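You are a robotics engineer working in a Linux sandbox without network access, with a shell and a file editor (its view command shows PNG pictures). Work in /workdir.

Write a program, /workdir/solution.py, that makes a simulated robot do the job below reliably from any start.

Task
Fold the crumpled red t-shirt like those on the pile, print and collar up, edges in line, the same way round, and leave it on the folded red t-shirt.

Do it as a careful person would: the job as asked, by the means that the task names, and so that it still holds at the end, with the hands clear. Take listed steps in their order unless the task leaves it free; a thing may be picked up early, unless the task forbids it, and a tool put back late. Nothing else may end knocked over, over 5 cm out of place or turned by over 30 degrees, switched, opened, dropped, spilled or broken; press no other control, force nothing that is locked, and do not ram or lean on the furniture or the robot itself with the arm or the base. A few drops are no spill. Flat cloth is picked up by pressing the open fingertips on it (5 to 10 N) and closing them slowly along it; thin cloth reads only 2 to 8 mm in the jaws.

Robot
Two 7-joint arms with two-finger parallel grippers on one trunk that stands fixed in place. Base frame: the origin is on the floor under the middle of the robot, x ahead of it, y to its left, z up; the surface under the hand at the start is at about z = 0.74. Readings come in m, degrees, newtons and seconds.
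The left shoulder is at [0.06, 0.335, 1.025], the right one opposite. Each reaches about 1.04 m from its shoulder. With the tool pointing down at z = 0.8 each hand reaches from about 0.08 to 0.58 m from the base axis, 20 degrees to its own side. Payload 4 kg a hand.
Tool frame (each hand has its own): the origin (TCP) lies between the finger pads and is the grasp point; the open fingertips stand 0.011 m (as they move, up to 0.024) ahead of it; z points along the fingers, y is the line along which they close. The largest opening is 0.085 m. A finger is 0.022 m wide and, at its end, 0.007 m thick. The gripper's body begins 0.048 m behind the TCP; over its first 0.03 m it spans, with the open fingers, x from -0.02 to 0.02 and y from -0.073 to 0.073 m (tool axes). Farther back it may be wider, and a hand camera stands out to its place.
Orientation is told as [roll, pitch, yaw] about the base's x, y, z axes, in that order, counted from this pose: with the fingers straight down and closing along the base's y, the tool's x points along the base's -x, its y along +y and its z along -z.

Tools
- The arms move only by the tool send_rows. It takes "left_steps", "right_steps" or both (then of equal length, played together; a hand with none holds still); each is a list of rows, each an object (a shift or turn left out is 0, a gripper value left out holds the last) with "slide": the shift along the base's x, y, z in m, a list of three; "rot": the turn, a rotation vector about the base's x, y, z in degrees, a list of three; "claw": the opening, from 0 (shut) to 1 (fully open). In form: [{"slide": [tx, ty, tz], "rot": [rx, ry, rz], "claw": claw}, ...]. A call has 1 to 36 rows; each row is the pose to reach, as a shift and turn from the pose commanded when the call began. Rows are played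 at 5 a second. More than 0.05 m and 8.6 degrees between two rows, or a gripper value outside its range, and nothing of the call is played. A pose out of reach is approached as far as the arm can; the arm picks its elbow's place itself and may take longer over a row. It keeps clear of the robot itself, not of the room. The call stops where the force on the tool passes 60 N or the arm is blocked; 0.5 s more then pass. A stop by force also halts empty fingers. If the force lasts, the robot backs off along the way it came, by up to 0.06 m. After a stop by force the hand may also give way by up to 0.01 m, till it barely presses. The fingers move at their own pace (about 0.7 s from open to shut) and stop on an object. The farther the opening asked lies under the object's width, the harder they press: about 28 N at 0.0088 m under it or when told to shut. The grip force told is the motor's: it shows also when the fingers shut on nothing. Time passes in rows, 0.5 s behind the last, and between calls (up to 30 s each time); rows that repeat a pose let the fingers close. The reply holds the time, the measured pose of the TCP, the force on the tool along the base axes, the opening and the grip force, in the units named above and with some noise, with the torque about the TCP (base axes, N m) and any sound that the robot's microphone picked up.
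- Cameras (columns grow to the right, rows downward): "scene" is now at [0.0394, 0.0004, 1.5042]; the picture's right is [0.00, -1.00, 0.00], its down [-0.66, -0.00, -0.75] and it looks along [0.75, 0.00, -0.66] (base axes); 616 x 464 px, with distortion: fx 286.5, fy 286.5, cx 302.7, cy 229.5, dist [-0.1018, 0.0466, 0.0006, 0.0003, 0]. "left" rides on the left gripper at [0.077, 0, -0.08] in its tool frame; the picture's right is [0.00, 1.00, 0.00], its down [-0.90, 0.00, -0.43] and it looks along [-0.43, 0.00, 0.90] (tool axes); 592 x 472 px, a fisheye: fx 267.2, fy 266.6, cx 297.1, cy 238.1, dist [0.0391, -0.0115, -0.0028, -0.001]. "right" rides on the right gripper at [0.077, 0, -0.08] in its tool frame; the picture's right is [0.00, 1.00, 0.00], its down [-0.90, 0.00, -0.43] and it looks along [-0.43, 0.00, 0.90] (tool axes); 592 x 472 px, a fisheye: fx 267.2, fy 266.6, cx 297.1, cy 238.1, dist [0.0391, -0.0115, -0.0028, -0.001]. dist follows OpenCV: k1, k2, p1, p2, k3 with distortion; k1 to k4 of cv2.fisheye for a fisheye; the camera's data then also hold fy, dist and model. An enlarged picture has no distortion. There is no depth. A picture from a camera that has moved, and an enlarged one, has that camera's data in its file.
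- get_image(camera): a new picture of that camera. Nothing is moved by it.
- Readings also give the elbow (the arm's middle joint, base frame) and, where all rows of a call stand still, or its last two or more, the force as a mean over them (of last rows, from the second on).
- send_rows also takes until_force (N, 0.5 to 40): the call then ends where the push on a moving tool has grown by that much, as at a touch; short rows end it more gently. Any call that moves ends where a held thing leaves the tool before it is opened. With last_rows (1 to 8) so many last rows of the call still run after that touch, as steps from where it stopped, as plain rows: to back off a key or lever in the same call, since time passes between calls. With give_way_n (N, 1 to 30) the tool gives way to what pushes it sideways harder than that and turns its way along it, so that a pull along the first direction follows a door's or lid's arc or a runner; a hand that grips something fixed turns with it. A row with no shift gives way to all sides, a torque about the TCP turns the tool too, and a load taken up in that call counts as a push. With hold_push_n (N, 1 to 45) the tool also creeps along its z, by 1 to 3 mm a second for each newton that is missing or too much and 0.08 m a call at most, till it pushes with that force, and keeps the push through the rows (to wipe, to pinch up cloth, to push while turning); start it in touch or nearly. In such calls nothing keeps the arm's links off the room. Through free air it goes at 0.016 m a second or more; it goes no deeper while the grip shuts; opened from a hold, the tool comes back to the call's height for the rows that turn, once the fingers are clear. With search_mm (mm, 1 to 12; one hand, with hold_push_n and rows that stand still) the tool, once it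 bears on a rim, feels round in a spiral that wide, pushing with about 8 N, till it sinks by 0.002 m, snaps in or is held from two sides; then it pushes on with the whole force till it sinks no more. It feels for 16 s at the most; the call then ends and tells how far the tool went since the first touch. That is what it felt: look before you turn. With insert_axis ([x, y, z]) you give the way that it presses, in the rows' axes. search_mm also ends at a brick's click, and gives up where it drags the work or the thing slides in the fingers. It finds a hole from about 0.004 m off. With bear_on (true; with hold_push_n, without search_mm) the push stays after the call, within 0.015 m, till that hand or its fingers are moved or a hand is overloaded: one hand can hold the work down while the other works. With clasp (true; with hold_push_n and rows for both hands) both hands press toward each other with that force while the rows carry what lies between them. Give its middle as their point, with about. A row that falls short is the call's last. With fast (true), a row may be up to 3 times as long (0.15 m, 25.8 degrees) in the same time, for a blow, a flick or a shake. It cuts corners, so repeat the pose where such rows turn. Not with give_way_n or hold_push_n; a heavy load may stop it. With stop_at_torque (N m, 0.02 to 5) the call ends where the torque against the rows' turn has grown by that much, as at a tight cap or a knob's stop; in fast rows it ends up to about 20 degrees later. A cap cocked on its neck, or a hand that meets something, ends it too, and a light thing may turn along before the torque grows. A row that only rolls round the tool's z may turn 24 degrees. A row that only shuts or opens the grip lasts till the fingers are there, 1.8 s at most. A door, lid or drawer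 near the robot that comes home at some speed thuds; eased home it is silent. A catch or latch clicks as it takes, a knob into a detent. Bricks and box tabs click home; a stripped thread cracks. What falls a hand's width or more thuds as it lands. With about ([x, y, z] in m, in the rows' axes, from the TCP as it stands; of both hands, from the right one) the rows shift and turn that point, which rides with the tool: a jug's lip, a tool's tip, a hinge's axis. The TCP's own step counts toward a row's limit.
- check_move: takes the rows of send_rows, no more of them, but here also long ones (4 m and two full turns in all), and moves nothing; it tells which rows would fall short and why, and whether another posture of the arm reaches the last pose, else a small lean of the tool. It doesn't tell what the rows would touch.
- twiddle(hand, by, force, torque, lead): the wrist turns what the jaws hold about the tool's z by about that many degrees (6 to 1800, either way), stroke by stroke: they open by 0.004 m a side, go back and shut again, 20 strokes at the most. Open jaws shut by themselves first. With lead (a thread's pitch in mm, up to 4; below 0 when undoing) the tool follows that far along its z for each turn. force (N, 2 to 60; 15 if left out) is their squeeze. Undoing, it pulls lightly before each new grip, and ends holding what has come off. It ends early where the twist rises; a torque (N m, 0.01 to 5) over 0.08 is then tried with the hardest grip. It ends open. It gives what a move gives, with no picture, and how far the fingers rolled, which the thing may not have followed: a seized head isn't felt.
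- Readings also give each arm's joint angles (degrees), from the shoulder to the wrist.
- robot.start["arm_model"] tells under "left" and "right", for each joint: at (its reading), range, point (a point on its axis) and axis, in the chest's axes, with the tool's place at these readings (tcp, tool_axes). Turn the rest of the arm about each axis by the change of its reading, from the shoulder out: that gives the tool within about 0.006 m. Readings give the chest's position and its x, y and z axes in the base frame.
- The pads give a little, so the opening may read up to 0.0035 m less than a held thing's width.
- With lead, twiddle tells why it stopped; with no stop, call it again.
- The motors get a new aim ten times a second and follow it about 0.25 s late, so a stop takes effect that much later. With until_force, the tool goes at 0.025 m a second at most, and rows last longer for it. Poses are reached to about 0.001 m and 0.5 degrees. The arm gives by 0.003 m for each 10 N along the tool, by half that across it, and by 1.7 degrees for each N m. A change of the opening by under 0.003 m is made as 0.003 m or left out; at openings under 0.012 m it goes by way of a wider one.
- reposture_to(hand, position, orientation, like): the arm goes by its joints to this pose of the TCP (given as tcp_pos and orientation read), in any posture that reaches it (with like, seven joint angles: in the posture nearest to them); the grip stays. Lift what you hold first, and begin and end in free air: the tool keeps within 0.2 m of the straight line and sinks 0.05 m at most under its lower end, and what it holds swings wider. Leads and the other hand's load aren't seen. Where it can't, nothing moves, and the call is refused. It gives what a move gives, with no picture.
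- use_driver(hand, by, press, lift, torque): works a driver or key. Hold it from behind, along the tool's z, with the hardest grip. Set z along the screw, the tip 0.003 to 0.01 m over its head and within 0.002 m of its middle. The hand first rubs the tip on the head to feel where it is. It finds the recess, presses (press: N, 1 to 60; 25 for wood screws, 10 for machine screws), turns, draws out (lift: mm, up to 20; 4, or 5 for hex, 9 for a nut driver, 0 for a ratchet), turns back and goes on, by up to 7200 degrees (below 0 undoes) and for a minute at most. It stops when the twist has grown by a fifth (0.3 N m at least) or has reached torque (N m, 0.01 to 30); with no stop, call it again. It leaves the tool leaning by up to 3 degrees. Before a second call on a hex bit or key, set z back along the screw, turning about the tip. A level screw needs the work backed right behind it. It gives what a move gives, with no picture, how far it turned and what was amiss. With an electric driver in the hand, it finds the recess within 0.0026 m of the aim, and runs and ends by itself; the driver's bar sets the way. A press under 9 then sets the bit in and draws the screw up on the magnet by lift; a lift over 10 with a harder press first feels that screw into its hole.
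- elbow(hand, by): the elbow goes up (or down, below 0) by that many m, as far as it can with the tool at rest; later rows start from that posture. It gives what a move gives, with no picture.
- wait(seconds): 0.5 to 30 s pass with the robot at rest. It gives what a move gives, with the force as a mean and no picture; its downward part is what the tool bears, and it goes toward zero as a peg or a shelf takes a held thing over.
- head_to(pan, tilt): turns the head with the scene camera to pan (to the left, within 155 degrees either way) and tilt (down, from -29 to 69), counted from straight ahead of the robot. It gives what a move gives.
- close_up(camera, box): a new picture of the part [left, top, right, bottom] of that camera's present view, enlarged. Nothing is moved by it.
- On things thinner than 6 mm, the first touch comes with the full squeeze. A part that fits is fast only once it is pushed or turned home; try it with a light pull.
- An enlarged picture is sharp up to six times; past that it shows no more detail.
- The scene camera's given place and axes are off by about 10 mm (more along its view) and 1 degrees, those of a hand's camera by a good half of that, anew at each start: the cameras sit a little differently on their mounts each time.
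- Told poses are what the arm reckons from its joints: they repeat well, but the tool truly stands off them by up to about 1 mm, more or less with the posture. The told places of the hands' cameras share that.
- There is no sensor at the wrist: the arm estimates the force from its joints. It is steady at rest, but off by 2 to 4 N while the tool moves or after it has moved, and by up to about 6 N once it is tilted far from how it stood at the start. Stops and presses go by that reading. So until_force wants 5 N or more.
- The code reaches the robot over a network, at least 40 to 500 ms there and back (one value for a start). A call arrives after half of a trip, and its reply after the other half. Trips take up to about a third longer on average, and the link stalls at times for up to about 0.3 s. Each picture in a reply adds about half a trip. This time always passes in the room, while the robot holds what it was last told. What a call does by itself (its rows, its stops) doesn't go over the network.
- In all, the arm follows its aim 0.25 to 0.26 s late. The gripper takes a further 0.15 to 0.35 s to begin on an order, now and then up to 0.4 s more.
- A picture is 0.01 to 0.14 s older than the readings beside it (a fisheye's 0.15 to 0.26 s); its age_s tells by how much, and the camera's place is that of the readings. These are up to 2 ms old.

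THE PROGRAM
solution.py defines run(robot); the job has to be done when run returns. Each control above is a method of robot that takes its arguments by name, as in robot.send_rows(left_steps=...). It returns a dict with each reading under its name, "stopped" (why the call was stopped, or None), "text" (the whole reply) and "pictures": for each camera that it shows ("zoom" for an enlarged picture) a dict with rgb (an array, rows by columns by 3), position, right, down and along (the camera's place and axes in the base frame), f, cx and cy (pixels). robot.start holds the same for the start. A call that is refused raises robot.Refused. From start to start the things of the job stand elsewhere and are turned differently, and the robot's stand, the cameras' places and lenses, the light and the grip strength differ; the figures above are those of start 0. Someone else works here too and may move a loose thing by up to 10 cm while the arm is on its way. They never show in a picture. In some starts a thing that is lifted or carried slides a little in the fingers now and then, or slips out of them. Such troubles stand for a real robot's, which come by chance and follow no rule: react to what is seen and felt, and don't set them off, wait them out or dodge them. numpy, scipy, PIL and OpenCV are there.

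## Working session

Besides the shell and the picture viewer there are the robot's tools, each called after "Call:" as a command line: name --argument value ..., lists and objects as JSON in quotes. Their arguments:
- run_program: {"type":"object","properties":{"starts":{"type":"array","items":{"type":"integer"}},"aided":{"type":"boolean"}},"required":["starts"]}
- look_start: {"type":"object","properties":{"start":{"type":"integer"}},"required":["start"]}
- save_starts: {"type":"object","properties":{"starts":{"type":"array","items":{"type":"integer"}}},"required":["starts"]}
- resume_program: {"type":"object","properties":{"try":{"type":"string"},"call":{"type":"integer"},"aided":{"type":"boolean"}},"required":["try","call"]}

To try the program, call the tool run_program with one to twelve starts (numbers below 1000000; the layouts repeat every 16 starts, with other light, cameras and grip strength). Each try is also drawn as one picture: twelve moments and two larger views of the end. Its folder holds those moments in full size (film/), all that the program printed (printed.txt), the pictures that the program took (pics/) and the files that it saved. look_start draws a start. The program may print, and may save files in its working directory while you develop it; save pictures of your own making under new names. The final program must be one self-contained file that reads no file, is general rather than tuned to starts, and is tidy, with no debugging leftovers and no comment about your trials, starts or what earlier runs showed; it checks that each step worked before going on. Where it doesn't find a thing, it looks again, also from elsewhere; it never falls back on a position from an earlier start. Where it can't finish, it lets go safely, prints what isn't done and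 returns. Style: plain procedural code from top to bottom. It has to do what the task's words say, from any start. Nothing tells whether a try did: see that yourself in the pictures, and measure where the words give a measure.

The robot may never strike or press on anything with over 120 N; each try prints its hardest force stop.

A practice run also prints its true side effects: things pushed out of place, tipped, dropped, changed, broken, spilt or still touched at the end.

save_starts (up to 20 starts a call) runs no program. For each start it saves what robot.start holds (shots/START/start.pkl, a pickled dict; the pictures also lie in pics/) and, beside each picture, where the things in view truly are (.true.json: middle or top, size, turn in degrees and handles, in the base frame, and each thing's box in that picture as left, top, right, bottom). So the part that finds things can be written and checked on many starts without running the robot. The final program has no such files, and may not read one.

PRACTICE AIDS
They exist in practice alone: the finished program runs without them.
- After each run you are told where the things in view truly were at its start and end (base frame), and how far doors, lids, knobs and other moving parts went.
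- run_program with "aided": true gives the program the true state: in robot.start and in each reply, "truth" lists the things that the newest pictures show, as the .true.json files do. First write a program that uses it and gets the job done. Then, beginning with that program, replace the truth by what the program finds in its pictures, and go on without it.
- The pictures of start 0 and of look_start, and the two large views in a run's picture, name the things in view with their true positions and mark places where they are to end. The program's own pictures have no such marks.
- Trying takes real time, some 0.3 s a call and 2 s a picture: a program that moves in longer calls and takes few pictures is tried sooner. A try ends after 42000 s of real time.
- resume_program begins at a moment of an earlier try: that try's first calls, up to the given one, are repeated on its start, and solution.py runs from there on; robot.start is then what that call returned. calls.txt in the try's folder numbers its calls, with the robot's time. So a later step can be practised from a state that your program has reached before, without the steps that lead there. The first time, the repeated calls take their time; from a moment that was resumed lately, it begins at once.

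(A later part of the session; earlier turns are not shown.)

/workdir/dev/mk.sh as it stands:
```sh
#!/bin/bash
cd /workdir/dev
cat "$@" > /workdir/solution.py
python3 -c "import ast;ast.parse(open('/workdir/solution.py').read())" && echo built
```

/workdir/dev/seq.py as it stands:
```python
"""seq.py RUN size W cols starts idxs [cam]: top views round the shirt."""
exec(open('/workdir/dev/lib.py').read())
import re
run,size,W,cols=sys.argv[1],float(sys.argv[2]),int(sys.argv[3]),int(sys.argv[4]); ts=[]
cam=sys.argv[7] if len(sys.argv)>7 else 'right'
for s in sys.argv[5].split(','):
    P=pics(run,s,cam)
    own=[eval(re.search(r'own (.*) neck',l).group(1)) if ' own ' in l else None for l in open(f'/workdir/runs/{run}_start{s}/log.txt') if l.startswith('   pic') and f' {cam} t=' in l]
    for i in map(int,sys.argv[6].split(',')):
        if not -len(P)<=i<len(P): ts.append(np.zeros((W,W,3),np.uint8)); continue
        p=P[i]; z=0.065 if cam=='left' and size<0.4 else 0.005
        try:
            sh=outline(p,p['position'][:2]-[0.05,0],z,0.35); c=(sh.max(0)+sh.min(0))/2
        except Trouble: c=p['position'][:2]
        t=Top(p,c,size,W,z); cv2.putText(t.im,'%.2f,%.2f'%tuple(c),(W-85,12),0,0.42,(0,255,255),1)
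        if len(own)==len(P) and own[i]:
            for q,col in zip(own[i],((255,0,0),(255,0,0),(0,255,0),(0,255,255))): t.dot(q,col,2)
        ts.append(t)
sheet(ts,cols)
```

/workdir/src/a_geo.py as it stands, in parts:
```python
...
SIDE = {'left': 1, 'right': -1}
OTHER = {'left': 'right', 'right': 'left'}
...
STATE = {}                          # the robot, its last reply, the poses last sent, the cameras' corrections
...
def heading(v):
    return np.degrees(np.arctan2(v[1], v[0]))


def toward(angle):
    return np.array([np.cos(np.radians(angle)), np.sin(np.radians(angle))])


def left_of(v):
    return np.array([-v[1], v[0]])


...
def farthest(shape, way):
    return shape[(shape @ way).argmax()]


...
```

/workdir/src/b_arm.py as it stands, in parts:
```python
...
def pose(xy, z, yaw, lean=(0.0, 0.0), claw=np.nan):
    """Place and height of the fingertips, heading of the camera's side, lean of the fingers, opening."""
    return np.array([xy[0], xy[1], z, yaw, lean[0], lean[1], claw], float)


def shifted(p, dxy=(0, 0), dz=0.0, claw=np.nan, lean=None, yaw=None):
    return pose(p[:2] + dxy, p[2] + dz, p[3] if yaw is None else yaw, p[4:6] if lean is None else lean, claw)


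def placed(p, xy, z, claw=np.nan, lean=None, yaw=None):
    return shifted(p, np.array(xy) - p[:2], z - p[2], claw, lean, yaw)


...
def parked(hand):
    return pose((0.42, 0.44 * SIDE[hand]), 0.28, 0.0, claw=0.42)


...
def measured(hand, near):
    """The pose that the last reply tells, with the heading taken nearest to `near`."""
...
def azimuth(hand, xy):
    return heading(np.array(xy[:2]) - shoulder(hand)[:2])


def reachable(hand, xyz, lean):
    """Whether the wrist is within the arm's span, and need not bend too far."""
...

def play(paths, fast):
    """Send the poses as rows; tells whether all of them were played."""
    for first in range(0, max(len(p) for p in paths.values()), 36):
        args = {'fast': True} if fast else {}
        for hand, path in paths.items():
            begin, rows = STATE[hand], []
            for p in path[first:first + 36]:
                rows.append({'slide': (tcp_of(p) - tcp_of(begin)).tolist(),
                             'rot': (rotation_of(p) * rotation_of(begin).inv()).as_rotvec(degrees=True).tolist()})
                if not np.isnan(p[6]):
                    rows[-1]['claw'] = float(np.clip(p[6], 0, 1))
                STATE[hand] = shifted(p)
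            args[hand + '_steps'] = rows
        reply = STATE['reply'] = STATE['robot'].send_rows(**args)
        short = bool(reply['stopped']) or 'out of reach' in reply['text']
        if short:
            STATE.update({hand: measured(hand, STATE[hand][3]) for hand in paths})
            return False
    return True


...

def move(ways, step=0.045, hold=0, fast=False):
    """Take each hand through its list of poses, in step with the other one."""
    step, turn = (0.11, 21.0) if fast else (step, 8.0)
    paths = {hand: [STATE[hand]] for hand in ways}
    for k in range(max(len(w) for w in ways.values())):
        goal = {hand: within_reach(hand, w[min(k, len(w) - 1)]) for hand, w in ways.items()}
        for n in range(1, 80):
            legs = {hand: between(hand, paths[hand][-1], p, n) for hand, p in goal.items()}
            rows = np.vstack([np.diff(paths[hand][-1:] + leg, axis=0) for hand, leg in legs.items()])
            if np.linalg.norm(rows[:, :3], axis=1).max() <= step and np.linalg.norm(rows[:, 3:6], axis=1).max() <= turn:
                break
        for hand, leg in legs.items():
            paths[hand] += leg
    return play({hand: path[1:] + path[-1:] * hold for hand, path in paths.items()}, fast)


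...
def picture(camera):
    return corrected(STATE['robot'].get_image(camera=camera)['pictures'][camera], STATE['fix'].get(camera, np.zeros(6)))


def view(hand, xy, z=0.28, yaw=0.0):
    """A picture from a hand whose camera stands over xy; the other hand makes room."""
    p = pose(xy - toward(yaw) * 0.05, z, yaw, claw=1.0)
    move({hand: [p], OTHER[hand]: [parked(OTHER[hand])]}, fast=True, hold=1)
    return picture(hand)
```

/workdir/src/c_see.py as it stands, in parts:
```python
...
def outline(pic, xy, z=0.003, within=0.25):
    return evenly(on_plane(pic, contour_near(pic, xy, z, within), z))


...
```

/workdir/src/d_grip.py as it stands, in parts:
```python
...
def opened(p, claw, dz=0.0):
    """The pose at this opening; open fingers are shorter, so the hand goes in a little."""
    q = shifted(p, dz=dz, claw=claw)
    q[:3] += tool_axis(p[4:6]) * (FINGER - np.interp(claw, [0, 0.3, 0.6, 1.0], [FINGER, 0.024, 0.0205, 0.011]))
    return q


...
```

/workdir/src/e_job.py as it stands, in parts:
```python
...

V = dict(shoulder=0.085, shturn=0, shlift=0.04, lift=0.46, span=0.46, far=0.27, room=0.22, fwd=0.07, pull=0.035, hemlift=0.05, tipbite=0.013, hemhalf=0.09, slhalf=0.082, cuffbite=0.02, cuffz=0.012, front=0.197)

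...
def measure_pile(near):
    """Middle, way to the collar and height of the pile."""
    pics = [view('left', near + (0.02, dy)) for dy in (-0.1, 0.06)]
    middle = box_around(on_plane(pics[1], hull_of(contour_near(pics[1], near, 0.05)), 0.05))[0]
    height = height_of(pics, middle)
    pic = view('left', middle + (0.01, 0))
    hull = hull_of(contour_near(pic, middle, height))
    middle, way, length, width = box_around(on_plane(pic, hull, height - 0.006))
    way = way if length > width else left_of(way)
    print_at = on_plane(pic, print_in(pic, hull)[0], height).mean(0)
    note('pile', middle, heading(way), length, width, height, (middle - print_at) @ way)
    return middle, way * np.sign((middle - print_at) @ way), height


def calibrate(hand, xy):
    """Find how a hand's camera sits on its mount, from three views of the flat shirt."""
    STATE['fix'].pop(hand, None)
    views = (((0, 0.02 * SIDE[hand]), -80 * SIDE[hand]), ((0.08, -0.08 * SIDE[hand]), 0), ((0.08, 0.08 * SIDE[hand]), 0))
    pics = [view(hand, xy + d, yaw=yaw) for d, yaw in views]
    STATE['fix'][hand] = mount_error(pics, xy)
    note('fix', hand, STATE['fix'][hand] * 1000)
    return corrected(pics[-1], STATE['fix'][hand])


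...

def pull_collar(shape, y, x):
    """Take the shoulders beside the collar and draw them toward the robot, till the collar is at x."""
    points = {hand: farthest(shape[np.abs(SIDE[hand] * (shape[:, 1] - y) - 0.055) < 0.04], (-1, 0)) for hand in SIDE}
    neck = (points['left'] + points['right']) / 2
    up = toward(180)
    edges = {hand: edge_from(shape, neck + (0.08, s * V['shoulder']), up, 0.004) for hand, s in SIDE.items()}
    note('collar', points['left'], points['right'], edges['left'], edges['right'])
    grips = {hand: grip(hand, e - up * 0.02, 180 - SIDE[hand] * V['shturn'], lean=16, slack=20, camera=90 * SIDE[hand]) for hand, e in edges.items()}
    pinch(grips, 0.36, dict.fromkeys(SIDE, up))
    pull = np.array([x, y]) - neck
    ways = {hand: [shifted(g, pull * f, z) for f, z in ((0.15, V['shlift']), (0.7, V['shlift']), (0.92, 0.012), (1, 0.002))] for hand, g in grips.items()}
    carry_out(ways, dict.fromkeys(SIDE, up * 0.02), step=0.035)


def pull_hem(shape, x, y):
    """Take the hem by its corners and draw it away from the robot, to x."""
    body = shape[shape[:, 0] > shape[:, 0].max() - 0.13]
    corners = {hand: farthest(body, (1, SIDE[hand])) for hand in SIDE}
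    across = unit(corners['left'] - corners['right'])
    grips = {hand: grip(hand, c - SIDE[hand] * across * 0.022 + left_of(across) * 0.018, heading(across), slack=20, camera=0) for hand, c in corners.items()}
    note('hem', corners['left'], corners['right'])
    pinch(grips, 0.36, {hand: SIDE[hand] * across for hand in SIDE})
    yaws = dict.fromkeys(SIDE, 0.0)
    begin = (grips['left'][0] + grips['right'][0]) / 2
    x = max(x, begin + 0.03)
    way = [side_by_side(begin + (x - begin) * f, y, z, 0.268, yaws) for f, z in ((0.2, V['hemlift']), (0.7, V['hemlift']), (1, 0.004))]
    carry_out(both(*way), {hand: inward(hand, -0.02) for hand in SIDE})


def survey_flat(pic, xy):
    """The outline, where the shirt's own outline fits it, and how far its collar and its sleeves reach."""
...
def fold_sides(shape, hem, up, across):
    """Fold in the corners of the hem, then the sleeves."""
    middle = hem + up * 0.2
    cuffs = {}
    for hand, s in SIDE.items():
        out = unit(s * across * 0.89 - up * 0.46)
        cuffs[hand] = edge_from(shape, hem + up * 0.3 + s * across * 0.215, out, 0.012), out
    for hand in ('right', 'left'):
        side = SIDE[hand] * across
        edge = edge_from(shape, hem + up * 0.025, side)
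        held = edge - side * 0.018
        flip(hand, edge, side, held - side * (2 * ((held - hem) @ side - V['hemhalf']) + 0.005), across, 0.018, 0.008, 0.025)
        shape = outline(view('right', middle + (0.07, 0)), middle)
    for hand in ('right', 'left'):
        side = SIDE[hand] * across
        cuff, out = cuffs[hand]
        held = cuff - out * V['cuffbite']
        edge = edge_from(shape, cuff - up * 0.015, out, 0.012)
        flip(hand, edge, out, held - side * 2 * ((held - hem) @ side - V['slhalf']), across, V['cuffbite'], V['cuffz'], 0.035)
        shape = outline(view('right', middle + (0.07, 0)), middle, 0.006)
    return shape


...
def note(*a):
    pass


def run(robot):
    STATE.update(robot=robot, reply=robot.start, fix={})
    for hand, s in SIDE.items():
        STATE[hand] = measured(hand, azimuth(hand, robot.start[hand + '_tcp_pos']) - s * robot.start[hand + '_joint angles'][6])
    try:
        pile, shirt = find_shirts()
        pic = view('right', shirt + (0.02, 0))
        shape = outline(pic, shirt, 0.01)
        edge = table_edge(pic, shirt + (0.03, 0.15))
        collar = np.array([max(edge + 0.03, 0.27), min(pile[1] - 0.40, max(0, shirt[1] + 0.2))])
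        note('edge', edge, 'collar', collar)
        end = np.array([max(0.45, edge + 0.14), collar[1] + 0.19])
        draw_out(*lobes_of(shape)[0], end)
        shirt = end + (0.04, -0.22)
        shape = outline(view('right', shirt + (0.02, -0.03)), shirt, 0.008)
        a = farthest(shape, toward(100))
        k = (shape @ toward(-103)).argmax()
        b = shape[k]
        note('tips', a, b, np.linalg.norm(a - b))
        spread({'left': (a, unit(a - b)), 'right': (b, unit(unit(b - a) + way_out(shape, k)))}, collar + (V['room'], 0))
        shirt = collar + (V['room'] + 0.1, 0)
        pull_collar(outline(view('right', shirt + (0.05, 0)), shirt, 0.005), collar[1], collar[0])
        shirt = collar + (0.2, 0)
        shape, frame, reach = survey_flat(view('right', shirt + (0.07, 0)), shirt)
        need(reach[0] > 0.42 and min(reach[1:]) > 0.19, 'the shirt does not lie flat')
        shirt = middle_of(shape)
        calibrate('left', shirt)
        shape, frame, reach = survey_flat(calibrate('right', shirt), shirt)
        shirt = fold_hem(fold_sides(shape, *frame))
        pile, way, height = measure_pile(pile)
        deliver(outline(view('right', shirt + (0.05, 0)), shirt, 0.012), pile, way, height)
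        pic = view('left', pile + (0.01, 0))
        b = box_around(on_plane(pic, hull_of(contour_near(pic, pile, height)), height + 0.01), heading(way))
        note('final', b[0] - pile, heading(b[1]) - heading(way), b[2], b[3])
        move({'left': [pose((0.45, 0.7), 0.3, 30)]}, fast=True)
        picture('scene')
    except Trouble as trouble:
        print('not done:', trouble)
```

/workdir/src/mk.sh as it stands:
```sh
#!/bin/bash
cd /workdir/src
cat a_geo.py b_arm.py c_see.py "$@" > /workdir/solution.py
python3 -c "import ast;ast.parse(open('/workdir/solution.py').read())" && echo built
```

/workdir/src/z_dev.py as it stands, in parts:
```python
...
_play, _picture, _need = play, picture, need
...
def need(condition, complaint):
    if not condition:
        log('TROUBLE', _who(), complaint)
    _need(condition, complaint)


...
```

View /tmp/m.png

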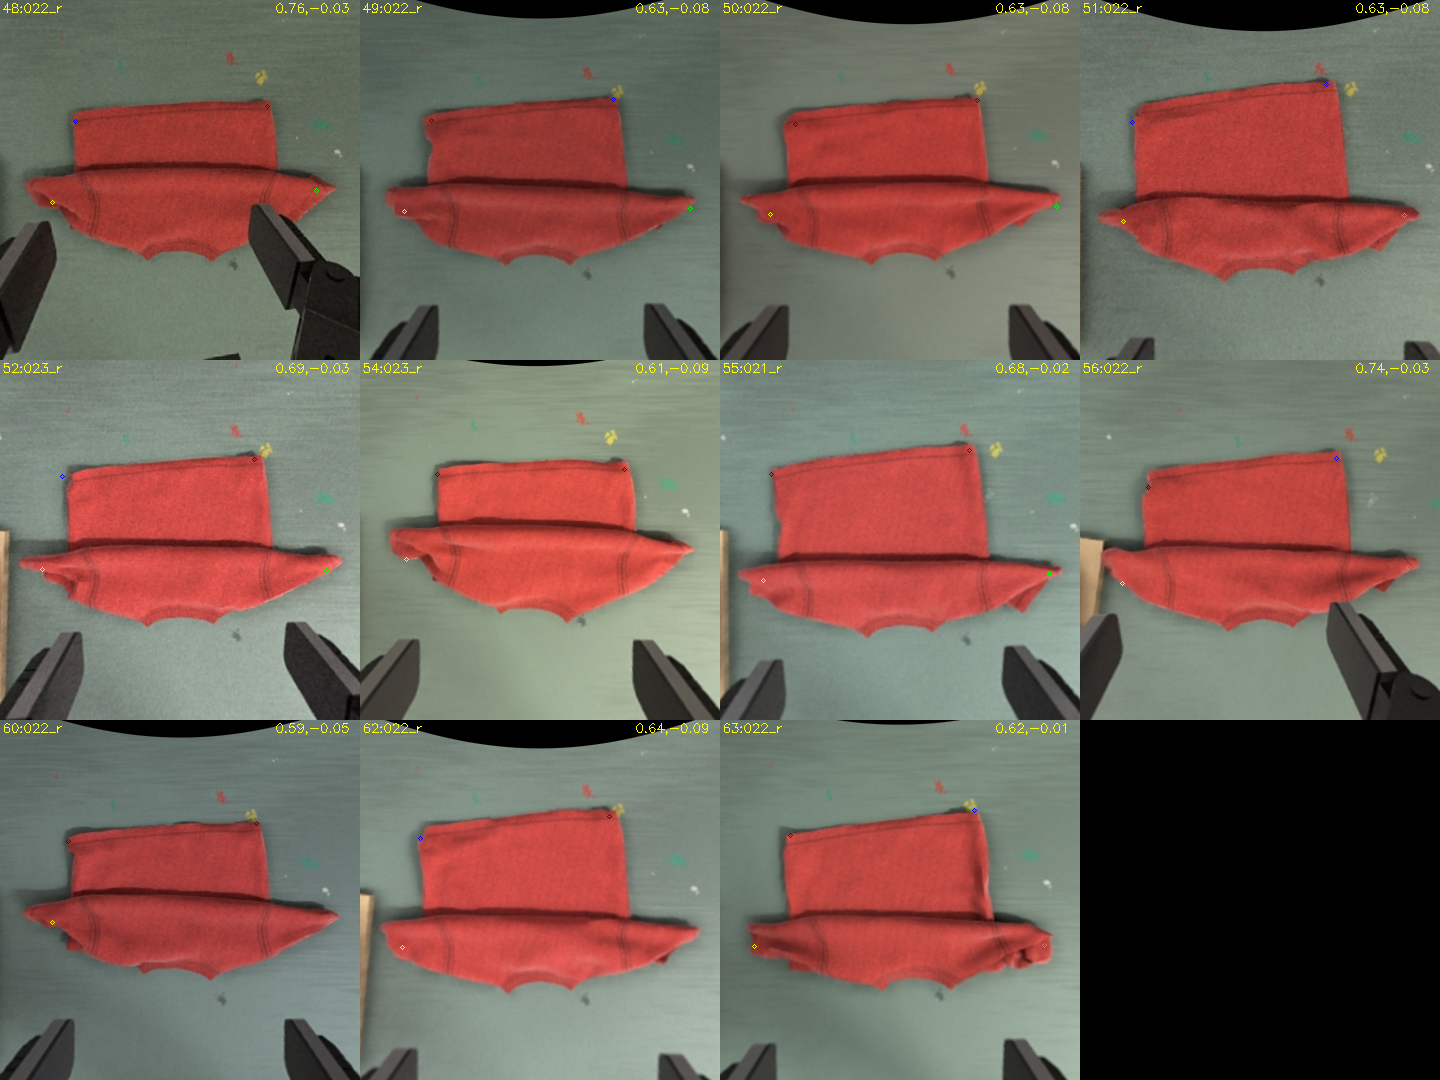

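```bash
cd /workdir/runs; for s in 48 49 50 51 52 54 55 56 60 62 63; do echo "$s $(grep 'NOTE collar' 020_start$s/log.txt | cut -c13-) $(grep '^\[pinch<pull_collar' 020_start$s/log.txt | sed -n 2p | cut -d'|' -f2-) $(grep 'pic view right' 020_start$s/log.txt | sed -n 3p | grep -o 'neck.*')"; done; cd ../dev; python3 - <<'E'
import cv2,numpy as np,glob
ims=[]
for s in (49,50,55,60):
    fs=sorted(glob.glob(f'/workdir/runs/020_start{s}/film/*')); print(fs[-3:])
E
python3 seq.py 020 0.56 300 6 51,56 -8,-7,-6,-5,-4,-1; cp /tmp/m.png /tmp/m1.png;  python3 seq.py 020 0.34 450 4 51,56 -2,-1 left; python3 -c "
import cv2,numpy as np
cv2.imwrite('/tmp/m.png',np.vstack([cv2.imread('/tmp/m1.png'),cv2.imread('/tmp/m.png')]))"
```

```text
48 [0.644, 0.023] [0.642, -0.077] [0.662, 0.058] [0.66, -0.112]  l 0.681 0.058 0.005 90 -0 -16 Fz=-0.8 w=0.0000 | r 0.680 -0.111 0.005 -90 0 16 Fz=3.0 w=0.0024 neck [0.652, -0.03, 0.742] open 0.52 top 0.768
49 [0.506, -0.031] [0.507, -0.128] [0.52, 0.005] [0.523, -0.165]  l 0.540 0.005 0.007 90 0 -16 Fz=0.2 w=0.0023 | r 0.543 -0.165 0.006 -90 0 16 Fz=0.4 w=0.0000 neck [0.513, -0.084, 0.742] open 0.56 top 0.768
50 [0.502, -0.034] [0.508, -0.134] [0.516, 0.001] [0.526, -0.169]  l 0.535 0.001 0.006 90 0 -16 Fz=2.8 w=0.0020 | r 0.546 -0.168 0.008 -90 0 16 Fz=5.4 w=0.0005 neck [0.512, -0.086, 0.742] open 0.54 top 0.77
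51 [0.479, -0.02] [0.489, -0.128] [0.493, 0.011] [0.509, -0.159]  l 0.514 0.011 0.007 90 0 -16 Fz=0.8 w=0.0020 | r 0.529 -0.159 0.006 -90 0 16 Fz=-2.9 w=0.0020 neck [0.498, -0.069, 0.742] open 0.61 top 0.78
52 [0.555, 0.017] [0.559, -0.084] [0.569, 0.052] [0.58, -0.118]  l 0.589 0.051 0.008 90 0 -16 Fz=3.0 w=0.0000 | r 0.601 -0.117 0.009 -90 0 16 Fz=3.1 w=0.0024 neck [0.56, -0.026, 0.742] open 0.56 top 0.777
54 [0.504, -0.032] [0.49, -0.136] [0.526, 0.016] [0.512, -0.184]  l 0.547 0.016 0.008 90 -0 -16 Fz=2.7 w=0.0000 | r 0.532 -0.184 0.006 -90 0 16 Fz=0.9 w=0.0024 neck [0.499, -0.089, 0.742] open 0.52 top 0.769
55 [0.537, 0.035] [0.546, -0.067] [0.552, 0.069] [0.563, -0.101]  l 0.572 0.069 0.007 90 -0 -16 Fz=0.5 w=0.0000 | r 0.584 -0.100 0.007 -90 0 16 Fz=2.0 w=0.0023 neck [0.553, -0.011, 0.742] open 0.61 top 0.774
56 [0.607, 0.026] [0.613, -0.074] [0.623, 0.061] [0.635, -0.109]  l 0.642 0.060 0.006 90 0 -16 Fz=2.3 w=0.0021 | r 0.656 -0.108 0.009 -90 -0 16 Fz=2.6 w=0.0048 neck [0.614, -0.028, 0.742] open 0.56 top 0.77
60 [0.479, 0.01] [0.469, -0.093] [0.49, 0.043] [0.485, -0.127]  l 0.510 0.043 0.007 90 0 -16 Fz=2.0 w=0.0020 | r 0.505 -0.127 0.007 -90 -0 16 Fz=1.0 w=0.0007 neck [0.48, -0.043, 0.742] open 0.52 top 0.774
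62 [0.496, -0.041] [0.501, -0.138] [0.51, -0.005] [0.519, -0.175]  l 0.530 -0.005 0.006 90 -0 -16 Fz=2.3 w=0.0000 | r 0.539 -0.174 0.008 -90 -0 16 Fz=3.5 w=0.0023 neck [0.508, -0.091, 0.742] open 0.59 top 0.774
63 [0.481, 0.023] [0.483, -0.082] [0.49, 0.056] [0.498, -0.114]  l 0.509 0.055 0.006 90 -0 -16 Fz=0.0 w=0.0000 | r 0.518 -0.114 0.006 -90 0 16 Fz=-0.6 w=0.0000 neck [0.51, -0.025, 0.751] open 0.55 top 0.771
['/workdir/runs/020_start49/film/09_49s.png', '/workdir/runs/020_start49/film/10_49s.png', '/workdir/runs/020_start49/film/11_53s.png']
['/workdir/runs/020_start50/film/09_55s.png', '/workdir/runs/020_start50/film/10_55s.png', '/workdir/runs/020_start50/film/11_58s.png']
['/workdir/runs/020_start55/film/09_54s.png', '/workdir/runs/020_start55/film/10_54s.png', '/workdir/runs/020_start55/film/11_58s.png']
['/workdir/runs/020_start60/film/09_52s.png', '/workdir/runs/020_start60/film/10_52s.png', '/workdir/runs/020_start60/film/11_54s.png']
```

View /tmp/m.png

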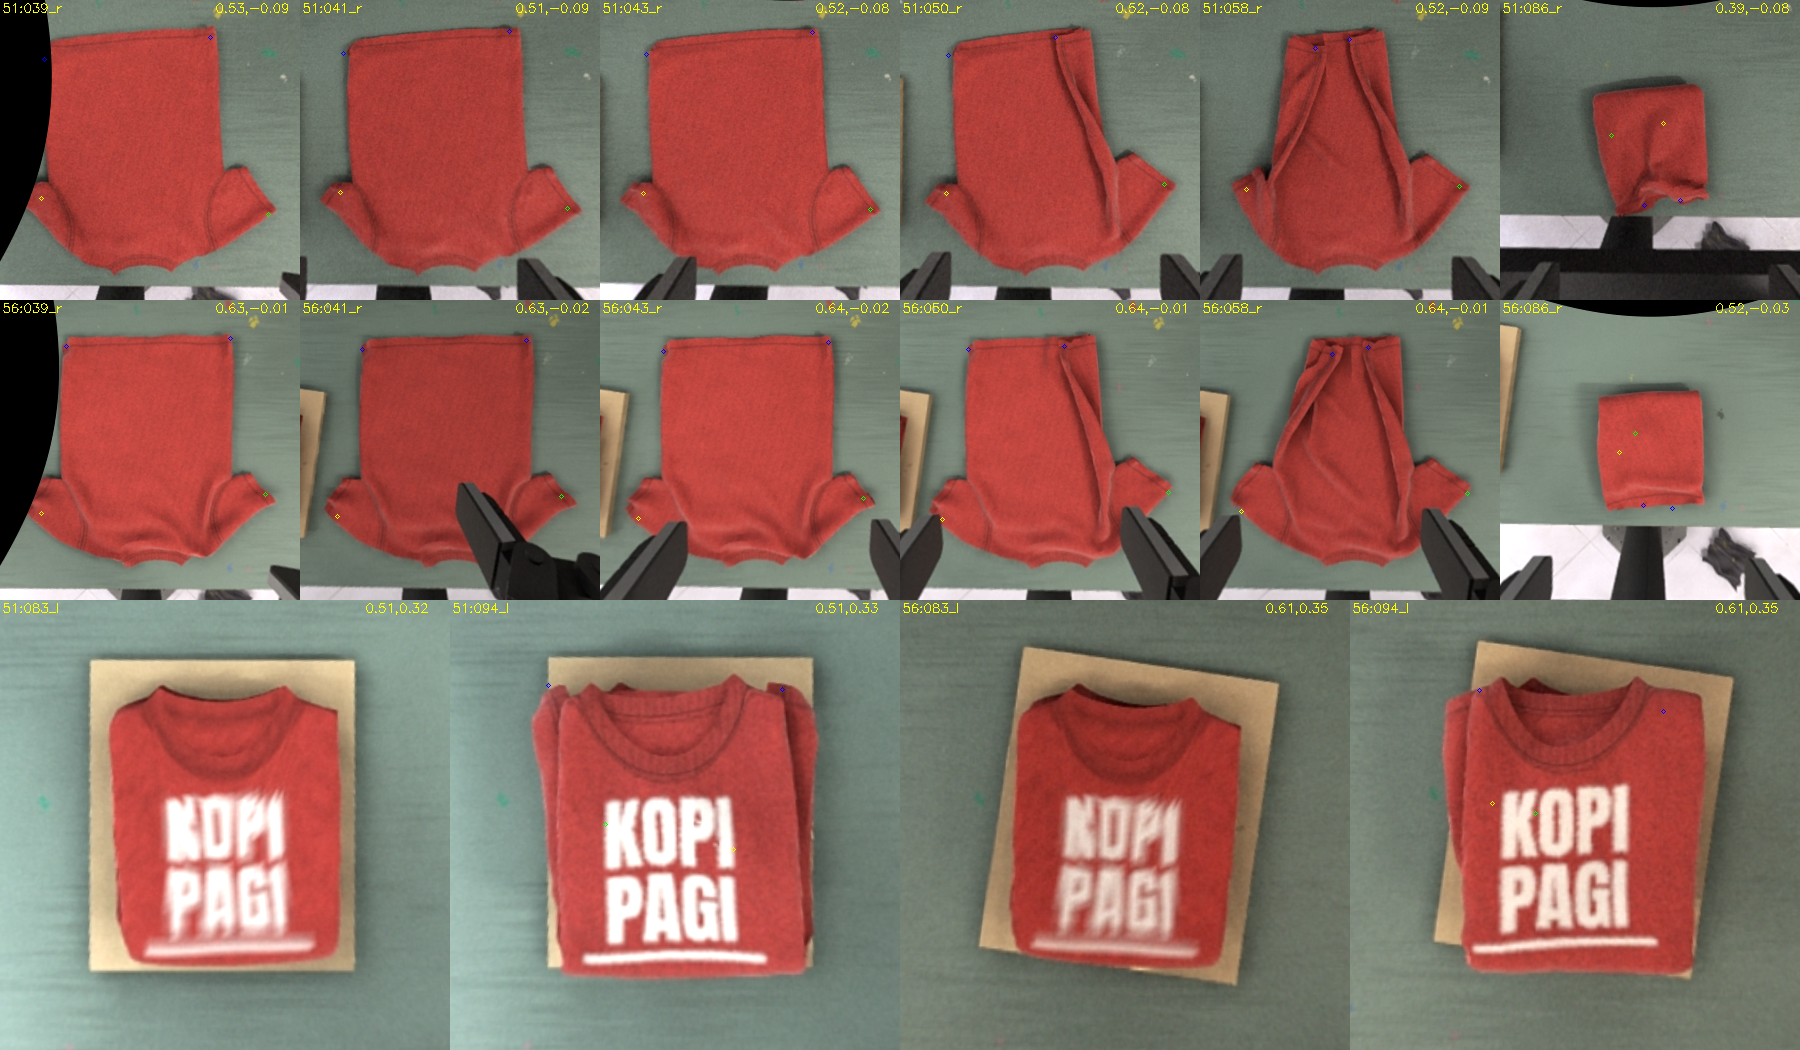

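```bash
cd /workdir/runs; ls 020_start49 020_start49/film; python3 - <<'E'
import cv2,numpy as np,glob
for s in (49,):
    for f in sorted(glob.glob(f'/workdir/runs/020_start{s}/film/*'))[-3:]+[f'/workdir/runs/020_start{s}/film.png']: print(f,cv2.imread(f).shape)
E
```

```text
020_start49:
calls.txt
film
film.png
log.txt
pics
printed.txt
solution.py

020_start49/film:
00_0s.png
01_4s.png
02_4s.png
03_12s.png
04_23s.png
05_28s.png
06_28s.png
07_37s.png
08_43s.png
09_49s.png
10_49s.png
11_53s.png
/workdir/runs/020_start49/film/09_49s.png (400, 640, 3)
/workdir/runs/020_start49/film/10_49s.png (400, 640, 3)
/workdir/runs/020_start49/film/11_53s.png (400, 640, 3)
/workdir/runs/020_start49/film.png (1000, 1280, 3)
```

View /workdir/runs/020_start55/film.png

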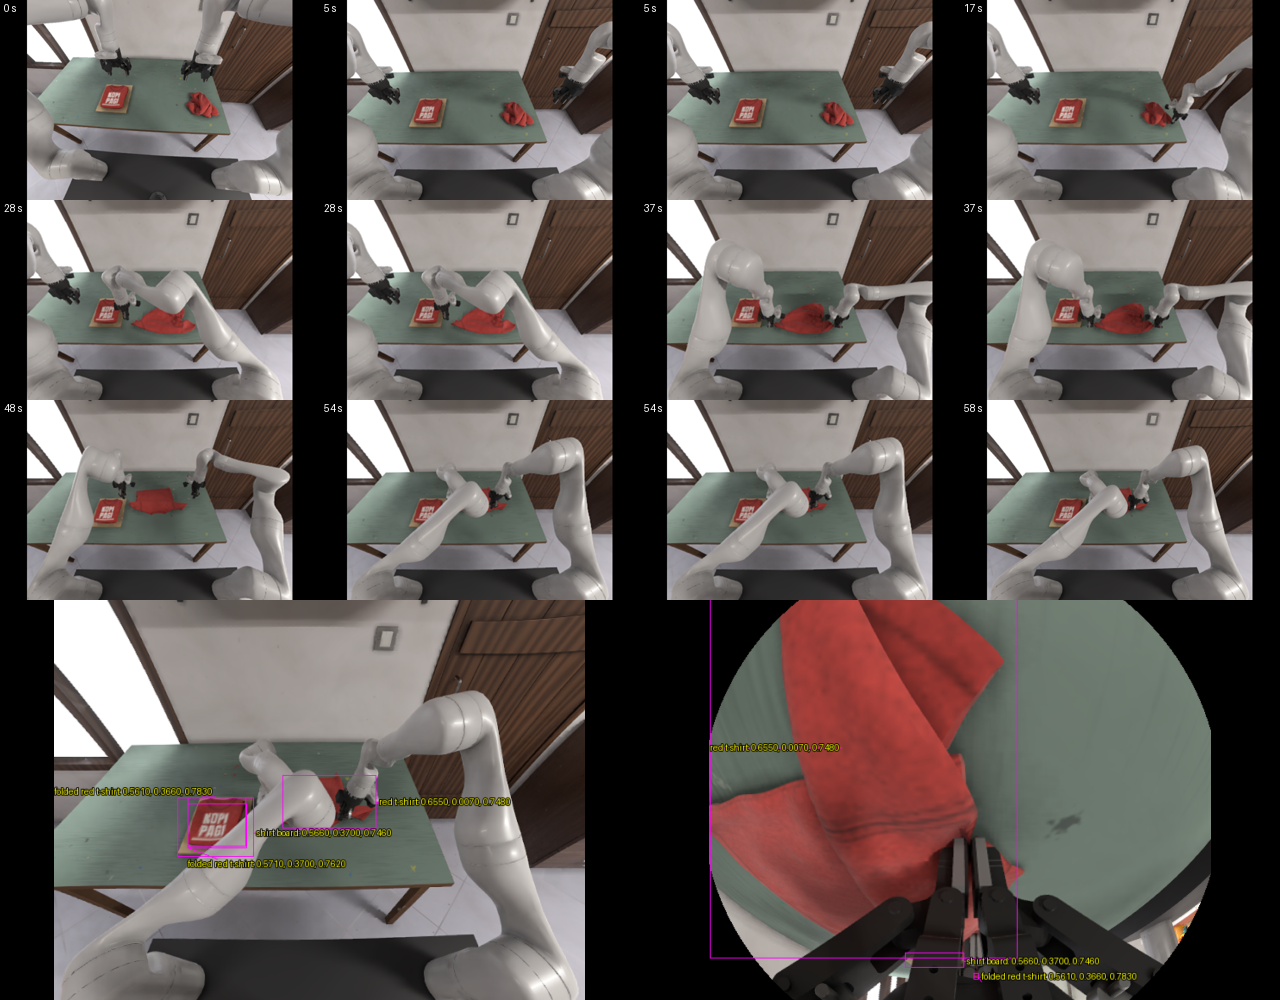

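```bash
cd /workdir/runs; python3 - <<'E'
import cv2,numpy as np,glob
ims=[cv2.imread(f'020_start{s}/film.png')[700:1000,780:1140] for s in (49,50,60,63,48,52,54,62)]
cv2.imwrite('/tmp/m.png',np.vstack([np.hstack(ims[:4]),np.hstack(ims[4:])]))
E
```

```text
(no output)
```

View /tmp/m.png

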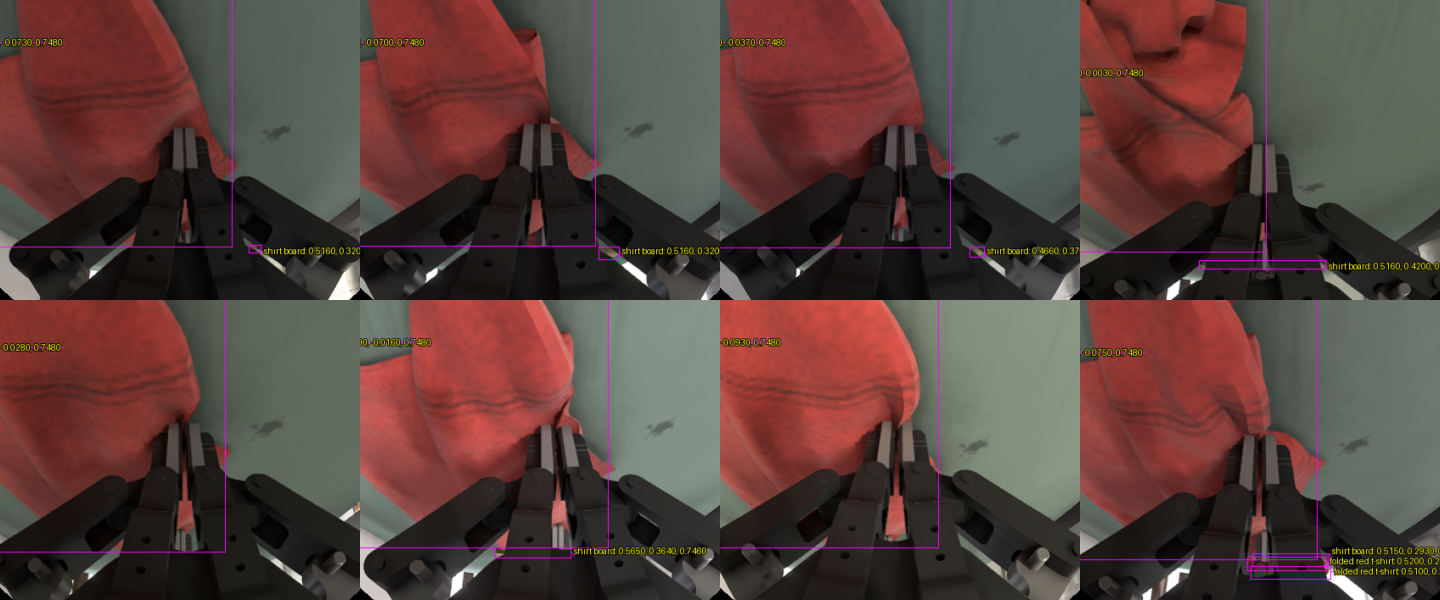

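```bash
cd /workdir/src && python3 - <<'E'
s=open('b_arm.py').read()
s=s.replace("def play(paths, fast):","def play(paths, **options):").replace("args = {'fast': True} if fast else {}","args = dict(options)")
s=s.replace("def move(ways, step=0.045, hold=0, fast=False):","def move(ways, step=0.045, hold=0, **options):").replace("(0.11, 21.0) if fast else","(0.11, 21.0) if options.get('fast') else").replace("for hand, path in paths.items()}, fast)","for hand, path in paths.items()}, **options)")
old=s[s.index("def view("):]
new='''def view(hand, xy, yaw=0.0, z=0.28):
    """A picture from a hand that points at xy; the other hand makes room."""
    out = toward(azimuth(hand, xy))
    for lean in range(45):
        p = pose(xy - out * z * np.tan(np.radians(lean)), z, yaw, out * lean, 1.0)
        if reachable(hand, p, p[4:6]):
            break
    else:
        p = pose(xy, z, yaw, claw=1.0)
    move({hand: [p], OTHER[hand]: [parked(OTHER[hand])]}, fast=True, hold=1)
    return picture(hand)


'''
s=s.replace(old,new)
open('b_arm.py','w').write(s)
s=open('z_dev.py').read()
s=s.replace("def play(paths, fast):\n    ok = _play(paths, fast)","def play(paths, **o):\n    ok = _play(paths, **o)")
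open('z_dev.py','w').write(s)
s=open('e_job.py').read()
old=s[s.index("def pull_collar"):s.index("def pull_hem")]
new='''def collar_points(shape, neck, up):
    """The two points of the collar, looked for on either side of the line through `neck`."""
    aside = (shape - neck) @ -left_of(up)
    return [farthest(shape[np.abs(aside - s * 0.055) < 0.04], up) for s in (1, -1)]


def pull_collar(shape, y, x):
    """Press the open fingertips on the points of the collar and slide them toward the robot, to x."""
    a, b = collar_points(shape, np.array([x, y]), toward(180))
    note('collar', a, b)
    p = pose((a + b) / 2 + (V['collarbite'], 0), 0.0, heading(a - b) - 90)
    need(move({'right': [opened(p, 1.0, 0.06)]}, fast=True), 'the hand did not get over the collar')
    down = opened(p, 1.0, 0.001)
    move({'right': [opened(p, 1.0, 0.02), opened(p, 1.0, 0.006), down]})
    end = placed(down, (x + V['collarbite'], y), down[2], 1.0, yaw=0.0)
    move({'right': [down] * 3 + [end]}, 0.025, hold_push_n=V['push'])
    STATE['right'] = measured('right', 0.0)
    move({'right': [shifted(STATE['right'], dz=0.08)]})


'''
s=s.replace(old,new).replace("shoulder=0.085, shturn=0, shlift=0.04, ","collarbite=0.014, push=7, ")
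s=s.replace("view('left', near + (0.02, dy))","view('left', near + (-0.03, dy))").replace("view('left', middle + (0.01, 0))","view('left', middle - (0.04, 0))").replace("view('left', pile + (0.01, 0))","view('left', pile - (0.04, 0))")
s=s.replace("views = (((0, 0.02 * SIDE[hand]), -80 * SIDE[hand]), ((0.08, -0.08 * SIDE[hand]), 0), ((0.08, 0.08 * SIDE[hand]), 0))","views = (((0, 0), -80 * SIDE[hand]), ((0.02, -0.08 * SIDE[hand]), 0), ((0.02, 0.08 * SIDE[hand]), 0))")
s=s.replace("middle + (0.07, 0))","middle + (0.02, 0))").replace("shirt + (0.07, 0))","shirt + (0.02, 0))").replace("view('right', shirt + (0.05, 0))","view('right', shirt)").replace("pic = view('right', shirt + (0.02, 0))","pic = view('right', shirt - (0.03, 0))").replace("view('right', shirt + (0.02, -0.03))","view('right', shirt - (0.03, 0.03))")
s=s.replace("hemhalf=0.09, slhalf=0.082","hemhalf=0.078, slhalf=0.086").replace("span=0.46","span=0.447").replace("tipbite=0.013","tipbite=0.017").replace("pile[1] - 0.40","pile[1] - 0.425")
open('e_job.py','w').write(s)
E
cat > x_d.py <<'E'


def run(robot):
    STATE.update(robot=robot, reply=robot.start, fix={})
    for hand, s in SIDE.items():
        STATE[hand] = measured(hand, 0)
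    collar = np.array([0.29, -0.08])
    shirt = collar + (0.33, 0)
    pull_collar(outline(calibrate('right', shirt), shirt, 0.005), collar[1], collar[0])
    shirt = collar + (0.2, 0)
    survey_flat(view('right', shirt + (0.02, 0)), shirt)
E
./mk.sh d_grip.py e_job.py x_d.py z_dev.py; cat ../runs/020_start49/calls.txt | tail -5
```

```text
built
15 43.0 s send_rows
16 45.4 s send_rows
17 45.6 s get_image
18 49.2 s send_rows
19 53.3 s send_rows
```

Call:
resume_program --try "020_start49" --call 16 --aided true

```text
start 49: the program ran to its end; ended at 62 s after 12 calls; force stops 0; side effects: none; picture: runs/021_start49/film.png
truly, at the start (base frame, m): red pile top [0.516, 0.32, 0.794], turned -90.0 degrees; red t-shirt middle [0.579, -0.314, 0.766], its own corners (two of the hem, then the upper outer ends) [[0.578, -0.333, 0.741], [0.622, -0.283, 0.741], [0.65, -0.25, 0.745], [0.53, -0.399, 0.741]], the middle of its top edge [0.688, -0.278, 0.741], 24% lying open; folded red t-shirt middle [0.511, 0.316, 0.783], turned -89.0 degrees; folded red t-shirt middle [0.521, 0.32, 0.762], turned -91.0 degrees; shirt board middle [0.516, 0.32, 0.746], turned -90.0 degrees
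truly, at the end (base frame, m): red pile top [0.516, 0.32, 0.794], turned -90.0 degrees; red t-shirt middle [0.5, -0.074, 0.744], its own corners (two of the hem, then the upper outer ends) [[0.71, 0.093, 0.742], [0.729, -0.208, 0.742], [0.416, -0.309, 0.741], [0.413, 0.13, 0.746]], the middle of its top edge [0.3, -0.082, 0.742], 96% lying open; folded red t-shirt middle [0.511, 0.316, 0.783], turned -89.0 degrees; folded red t-shirt middle [0.521, 0.32, 0.762], turned -91.0 degrees; shirt board middle [0.516, 0.32, 0.746], turned -90.0 degrees
```

```bash
cd /workdir/dev; cut -c1-220 ../runs/021_start49/log.txt | tail -12; python3 seq.py 021 0.6 450 4 49 0,1,2,3
```

```text
   pic view<calibrate right t=50.0 own [[0.728, 0.085, 0.749], [0.76, -0.198, 0.742], [0.591, -0.318, 0.742], [0.586, 0.126, 0.753]] neck [0.513, -0.084, 0.742] open 0.56 top 0.768
[view<calibrate] t=52.3 real=321  | r 0.640 -0.159 0.281 0 0 0 Fz=-0.4 w=0.0850 | l 0.419 0.440 0.279 0 0 -0 Fz=0.9 w=0.0359
   pic view<calibrate right t=52.3 own [[0.728, 0.085, 0.749], [0.76, -0.198, 0.742], [0.591, -0.318, 0.742], [0.586, 0.126, 0.753]] neck [0.513, -0.084, 0.742] open 0.56 top 0.768
NOTE fix right [-3.203, -1.257, -4.794, 8.132, -12.211, -3.949]
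NOTE collar [0.504, -0.032] [0.503, -0.135]
[pull_collar] t=54.4 real=324  | r 0.518 -0.083 0.048 -1 -0 -0 Fz=0.2 w=0.0850
[pull_collar] t=55.7 real=330  | r 0.518 -0.082 -0.010 -1 -0 0 Fz=3.7 w=0.0850
[pull_collar] t=58.8 real=357  | r 0.306 -0.079 -0.011 -0 0 0 Fz=7.6 w=0.0854
[pull_collar] t=59.8 real=362  | r 0.303 -0.080 0.067 -0 -0 0 Fz=1.0 w=0.0850
[view] t=61.7 real=363  | r 0.507 -0.081 0.277 -0 -0 -0 Fz=0.3 w=0.0850 | l 0.420 0.440 0.279 0 0 -0 Fz=-0.1 w=0.0359
   pic view right t=61.7 own [[0.71, 0.093, 0.742], [0.729, -0.208, 0.742], [0.416, -0.309, 0.741], [0.413, 0.13, 0.746]] neck [0.3, -0.082, 0.742] open 0.96 top 0.767
NOTE flat [0.73, -0.066] -178.307 [0.438, 0.233, 0.243] area 0.14 print 0.0
```

View /tmp/m.png

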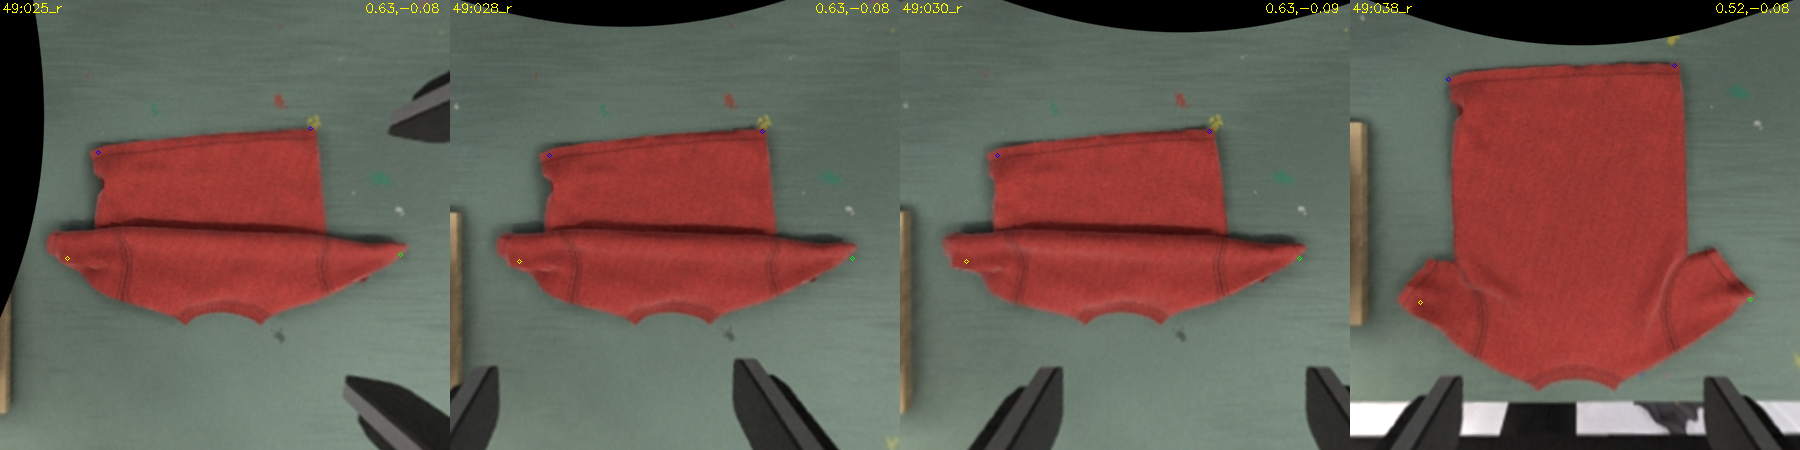

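```bash
cd /workdir/dev; python3 seq.py 020 0.5 450 4 51,56 -3,-2; cp /tmp/m.png /tmp/m1.png; python3 - <<'E'
import cv2,numpy as np,glob
row=[]
for s in (51,56):
    row.append(cv2.resize(cv2.imread(sorted(glob.glob(f'/workdir/runs/020_start{s}/pics/*_right.png'))[-1])[60:330,160:430],(450,450),interpolation=cv2.INTER_CUBIC))
    row.append(cv2.resize(cv2.imread(sorted(glob.glob(f'/workdir/runs/020_start{s}/pics/*_left.png'))[-1])[20:290,160:430],(450,450),interpolation=cv2.INTER_CUBIC))
cv2.imwrite('/tmp/m.png',np.vstack([cv2.imread('/tmp/m1.png'),np.hstack(row)]))
E
grep -A40 'NOTE strip' ../runs/020_start51/log.txt | grep '^\[' | grep -v view | cut -c1-170;  grep -A40 'NOTE strip' ../runs/020_start56/log.txt | grep '^\[' | grep -v view | cut -c1-170; grep 'flip' ../runs/020_start5[16]/log.txt | grep -o 'Fz.*' | tr '\n' ' '
```

```text
[pinch<fold_hem] t=142.0 real=1177  | l 0.725 0.018 0.062 97 2 -22 Fz=-2.0 w=0.0308 | r 0.737 -0.116 0.063 98 -2 22 Fz=-3.3 w=0.0308
[pinch<fold_hem] t=144.6 real=1199  | l 0.711 0.017 0.008 97 3 -22 Fz=3.1 w=0.0032 | r 0.722 -0.119 0.007 97 -3 22 Fz=-2.4 w=0.0024
[carry_out<fold_hem] t=151.7 real=1262  | l 0.270 -0.034 0.118 97 0 -28 Fz=-0.2 w=0.0300 | r 0.293 -0.165 0.118 97 -6 23 Fz=-2.0 w=0.0304
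[pinch<deliver] t=164.3 real=1274  | l 0.482 -0.008 0.060 98 2 -12 Fz=0.1 w=0.0467 | r 0.499 -0.133 0.063 98 -4 28 Fz=-2.9 w=0.0472
[pinch<deliver] t=172.2 real=1410  | l 0.484 -0.008 0.010 98 2 -12 Fz=8.8 w=0.0076 | r 0.500 -0.134 0.011 98 -4 28 Fz=3.7 w=0.0080
[deliver] t=177.5 real=1485  | l 0.643 0.384 0.287 91 2 -12 Fz=0.4 w=0.0068 | r 0.645 0.255 0.288 90 10 41 Fz=-2.8 w=0.0064
[carry_out<deliver] t=183.5 real=1581  | l 0.398 0.381 0.154 91 2 -12 Fz=0.9 w=0.0335 | r 0.399 0.253 0.154 91 -4 28 Fz=-3.2 w=0.0344
[] t=188.8 real=1586  | l 0.452 0.699 0.301 30 -0 -0 Fz=0.7 w=0.0853
[pinch<fold_hem] t=136.0 real=1155  | l 0.835 0.048 0.068 -71 15 -37 Fz=-1.0 w=0.0308 | r 0.840 -0.087 0.066 69 16 34 Fz=-0.5 w=0.0308
[pinch<fold_hem] t=138.6 real=1179  | l 0.819 0.044 0.010 -71 13 -36 Fz=1.3 w=0.0021 | r 0.826 -0.082 0.010 69 13 34 Fz=1.7 w=0.0023
[carry_out<fold_hem] t=145.6 real=1243  | l 0.396 0.022 0.119 -86 0 -28 Fz=-2.4 w=0.0299 | r 0.409 -0.110 0.119 94 0 28 Fz=-0.4 w=0.0297
[pinch<deliver] t=157.7 real=1254  | l 0.602 0.036 0.060 94 1 -12 Fz=0.7 w=0.0471 | r 0.611 -0.091 0.064 94 -2 28 Fz=0.0 w=0.0467
[pinch<deliver] t=165.4 real=1405  | l 0.602 0.037 0.010 95 1 -12 Fz=7.1 w=0.0085 | r 0.611 -0.092 0.011 95 -2 28 Fz=5.3 w=0.0071
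[deliver] t=171.2 real=1490  | l 0.742 0.408 0.286 88 14 -11 Fz=-0.4 w=0.0076 | r 0.738 0.279 0.286 88 23 51 Fz=-0.8 w=0.0064
[carry_out<deliver] t=177.6 real=1577  | l 0.497 0.415 0.152 89 1 -12 Fz=-0.1 w=0.0336 | r 0.494 0.287 0.153 89 -2 28 Fz=-1.0 w=0.0345
[] t=182.7 real=1581  | l 0.451 0.698 0.300 30 -0 -0 Fz=-0.2 w=0.0851
Fz=0.6 w=0.0256 Fz=-2.9 w=0.0020 Fz=-1.6 w=0.0260 Fz=-1.5 w=0.0360 Fz=2.8 w=0.0260 Fz=1.6 w=0.0027 Fz=-0.5 w=0.0256 Fz=-1.5 w=0.0284 Fz=-2.9 w=0.0024 Fz=-1.9 w=0.0252 Fz=-2.5 w=0.0356 Fz=0.2 w=0.0276 Fz=2.4 w=0.0027 Fz=-0.4 w=0.0256 Fz=0.0 w=0.0265 Fz=0.5 w=0.0023 Fz=0.5 w=0.0253 Fz=-0.7 w=0.0363 Fz=-0.6 w=0.0265 Fz=0.2 w=0.0021 Fz=-1.6 w=0.0253 Fz=-0.5 w=0.0223 Fz=-0.1 w=0.0016 Fz=-1.7 w=0.0255 Fz=-1.2 w=0.0361 Fz=1.3 w=0.0221 Fz=0.8 w=0.0016 Fz=-1.6 w=0.0255 
```

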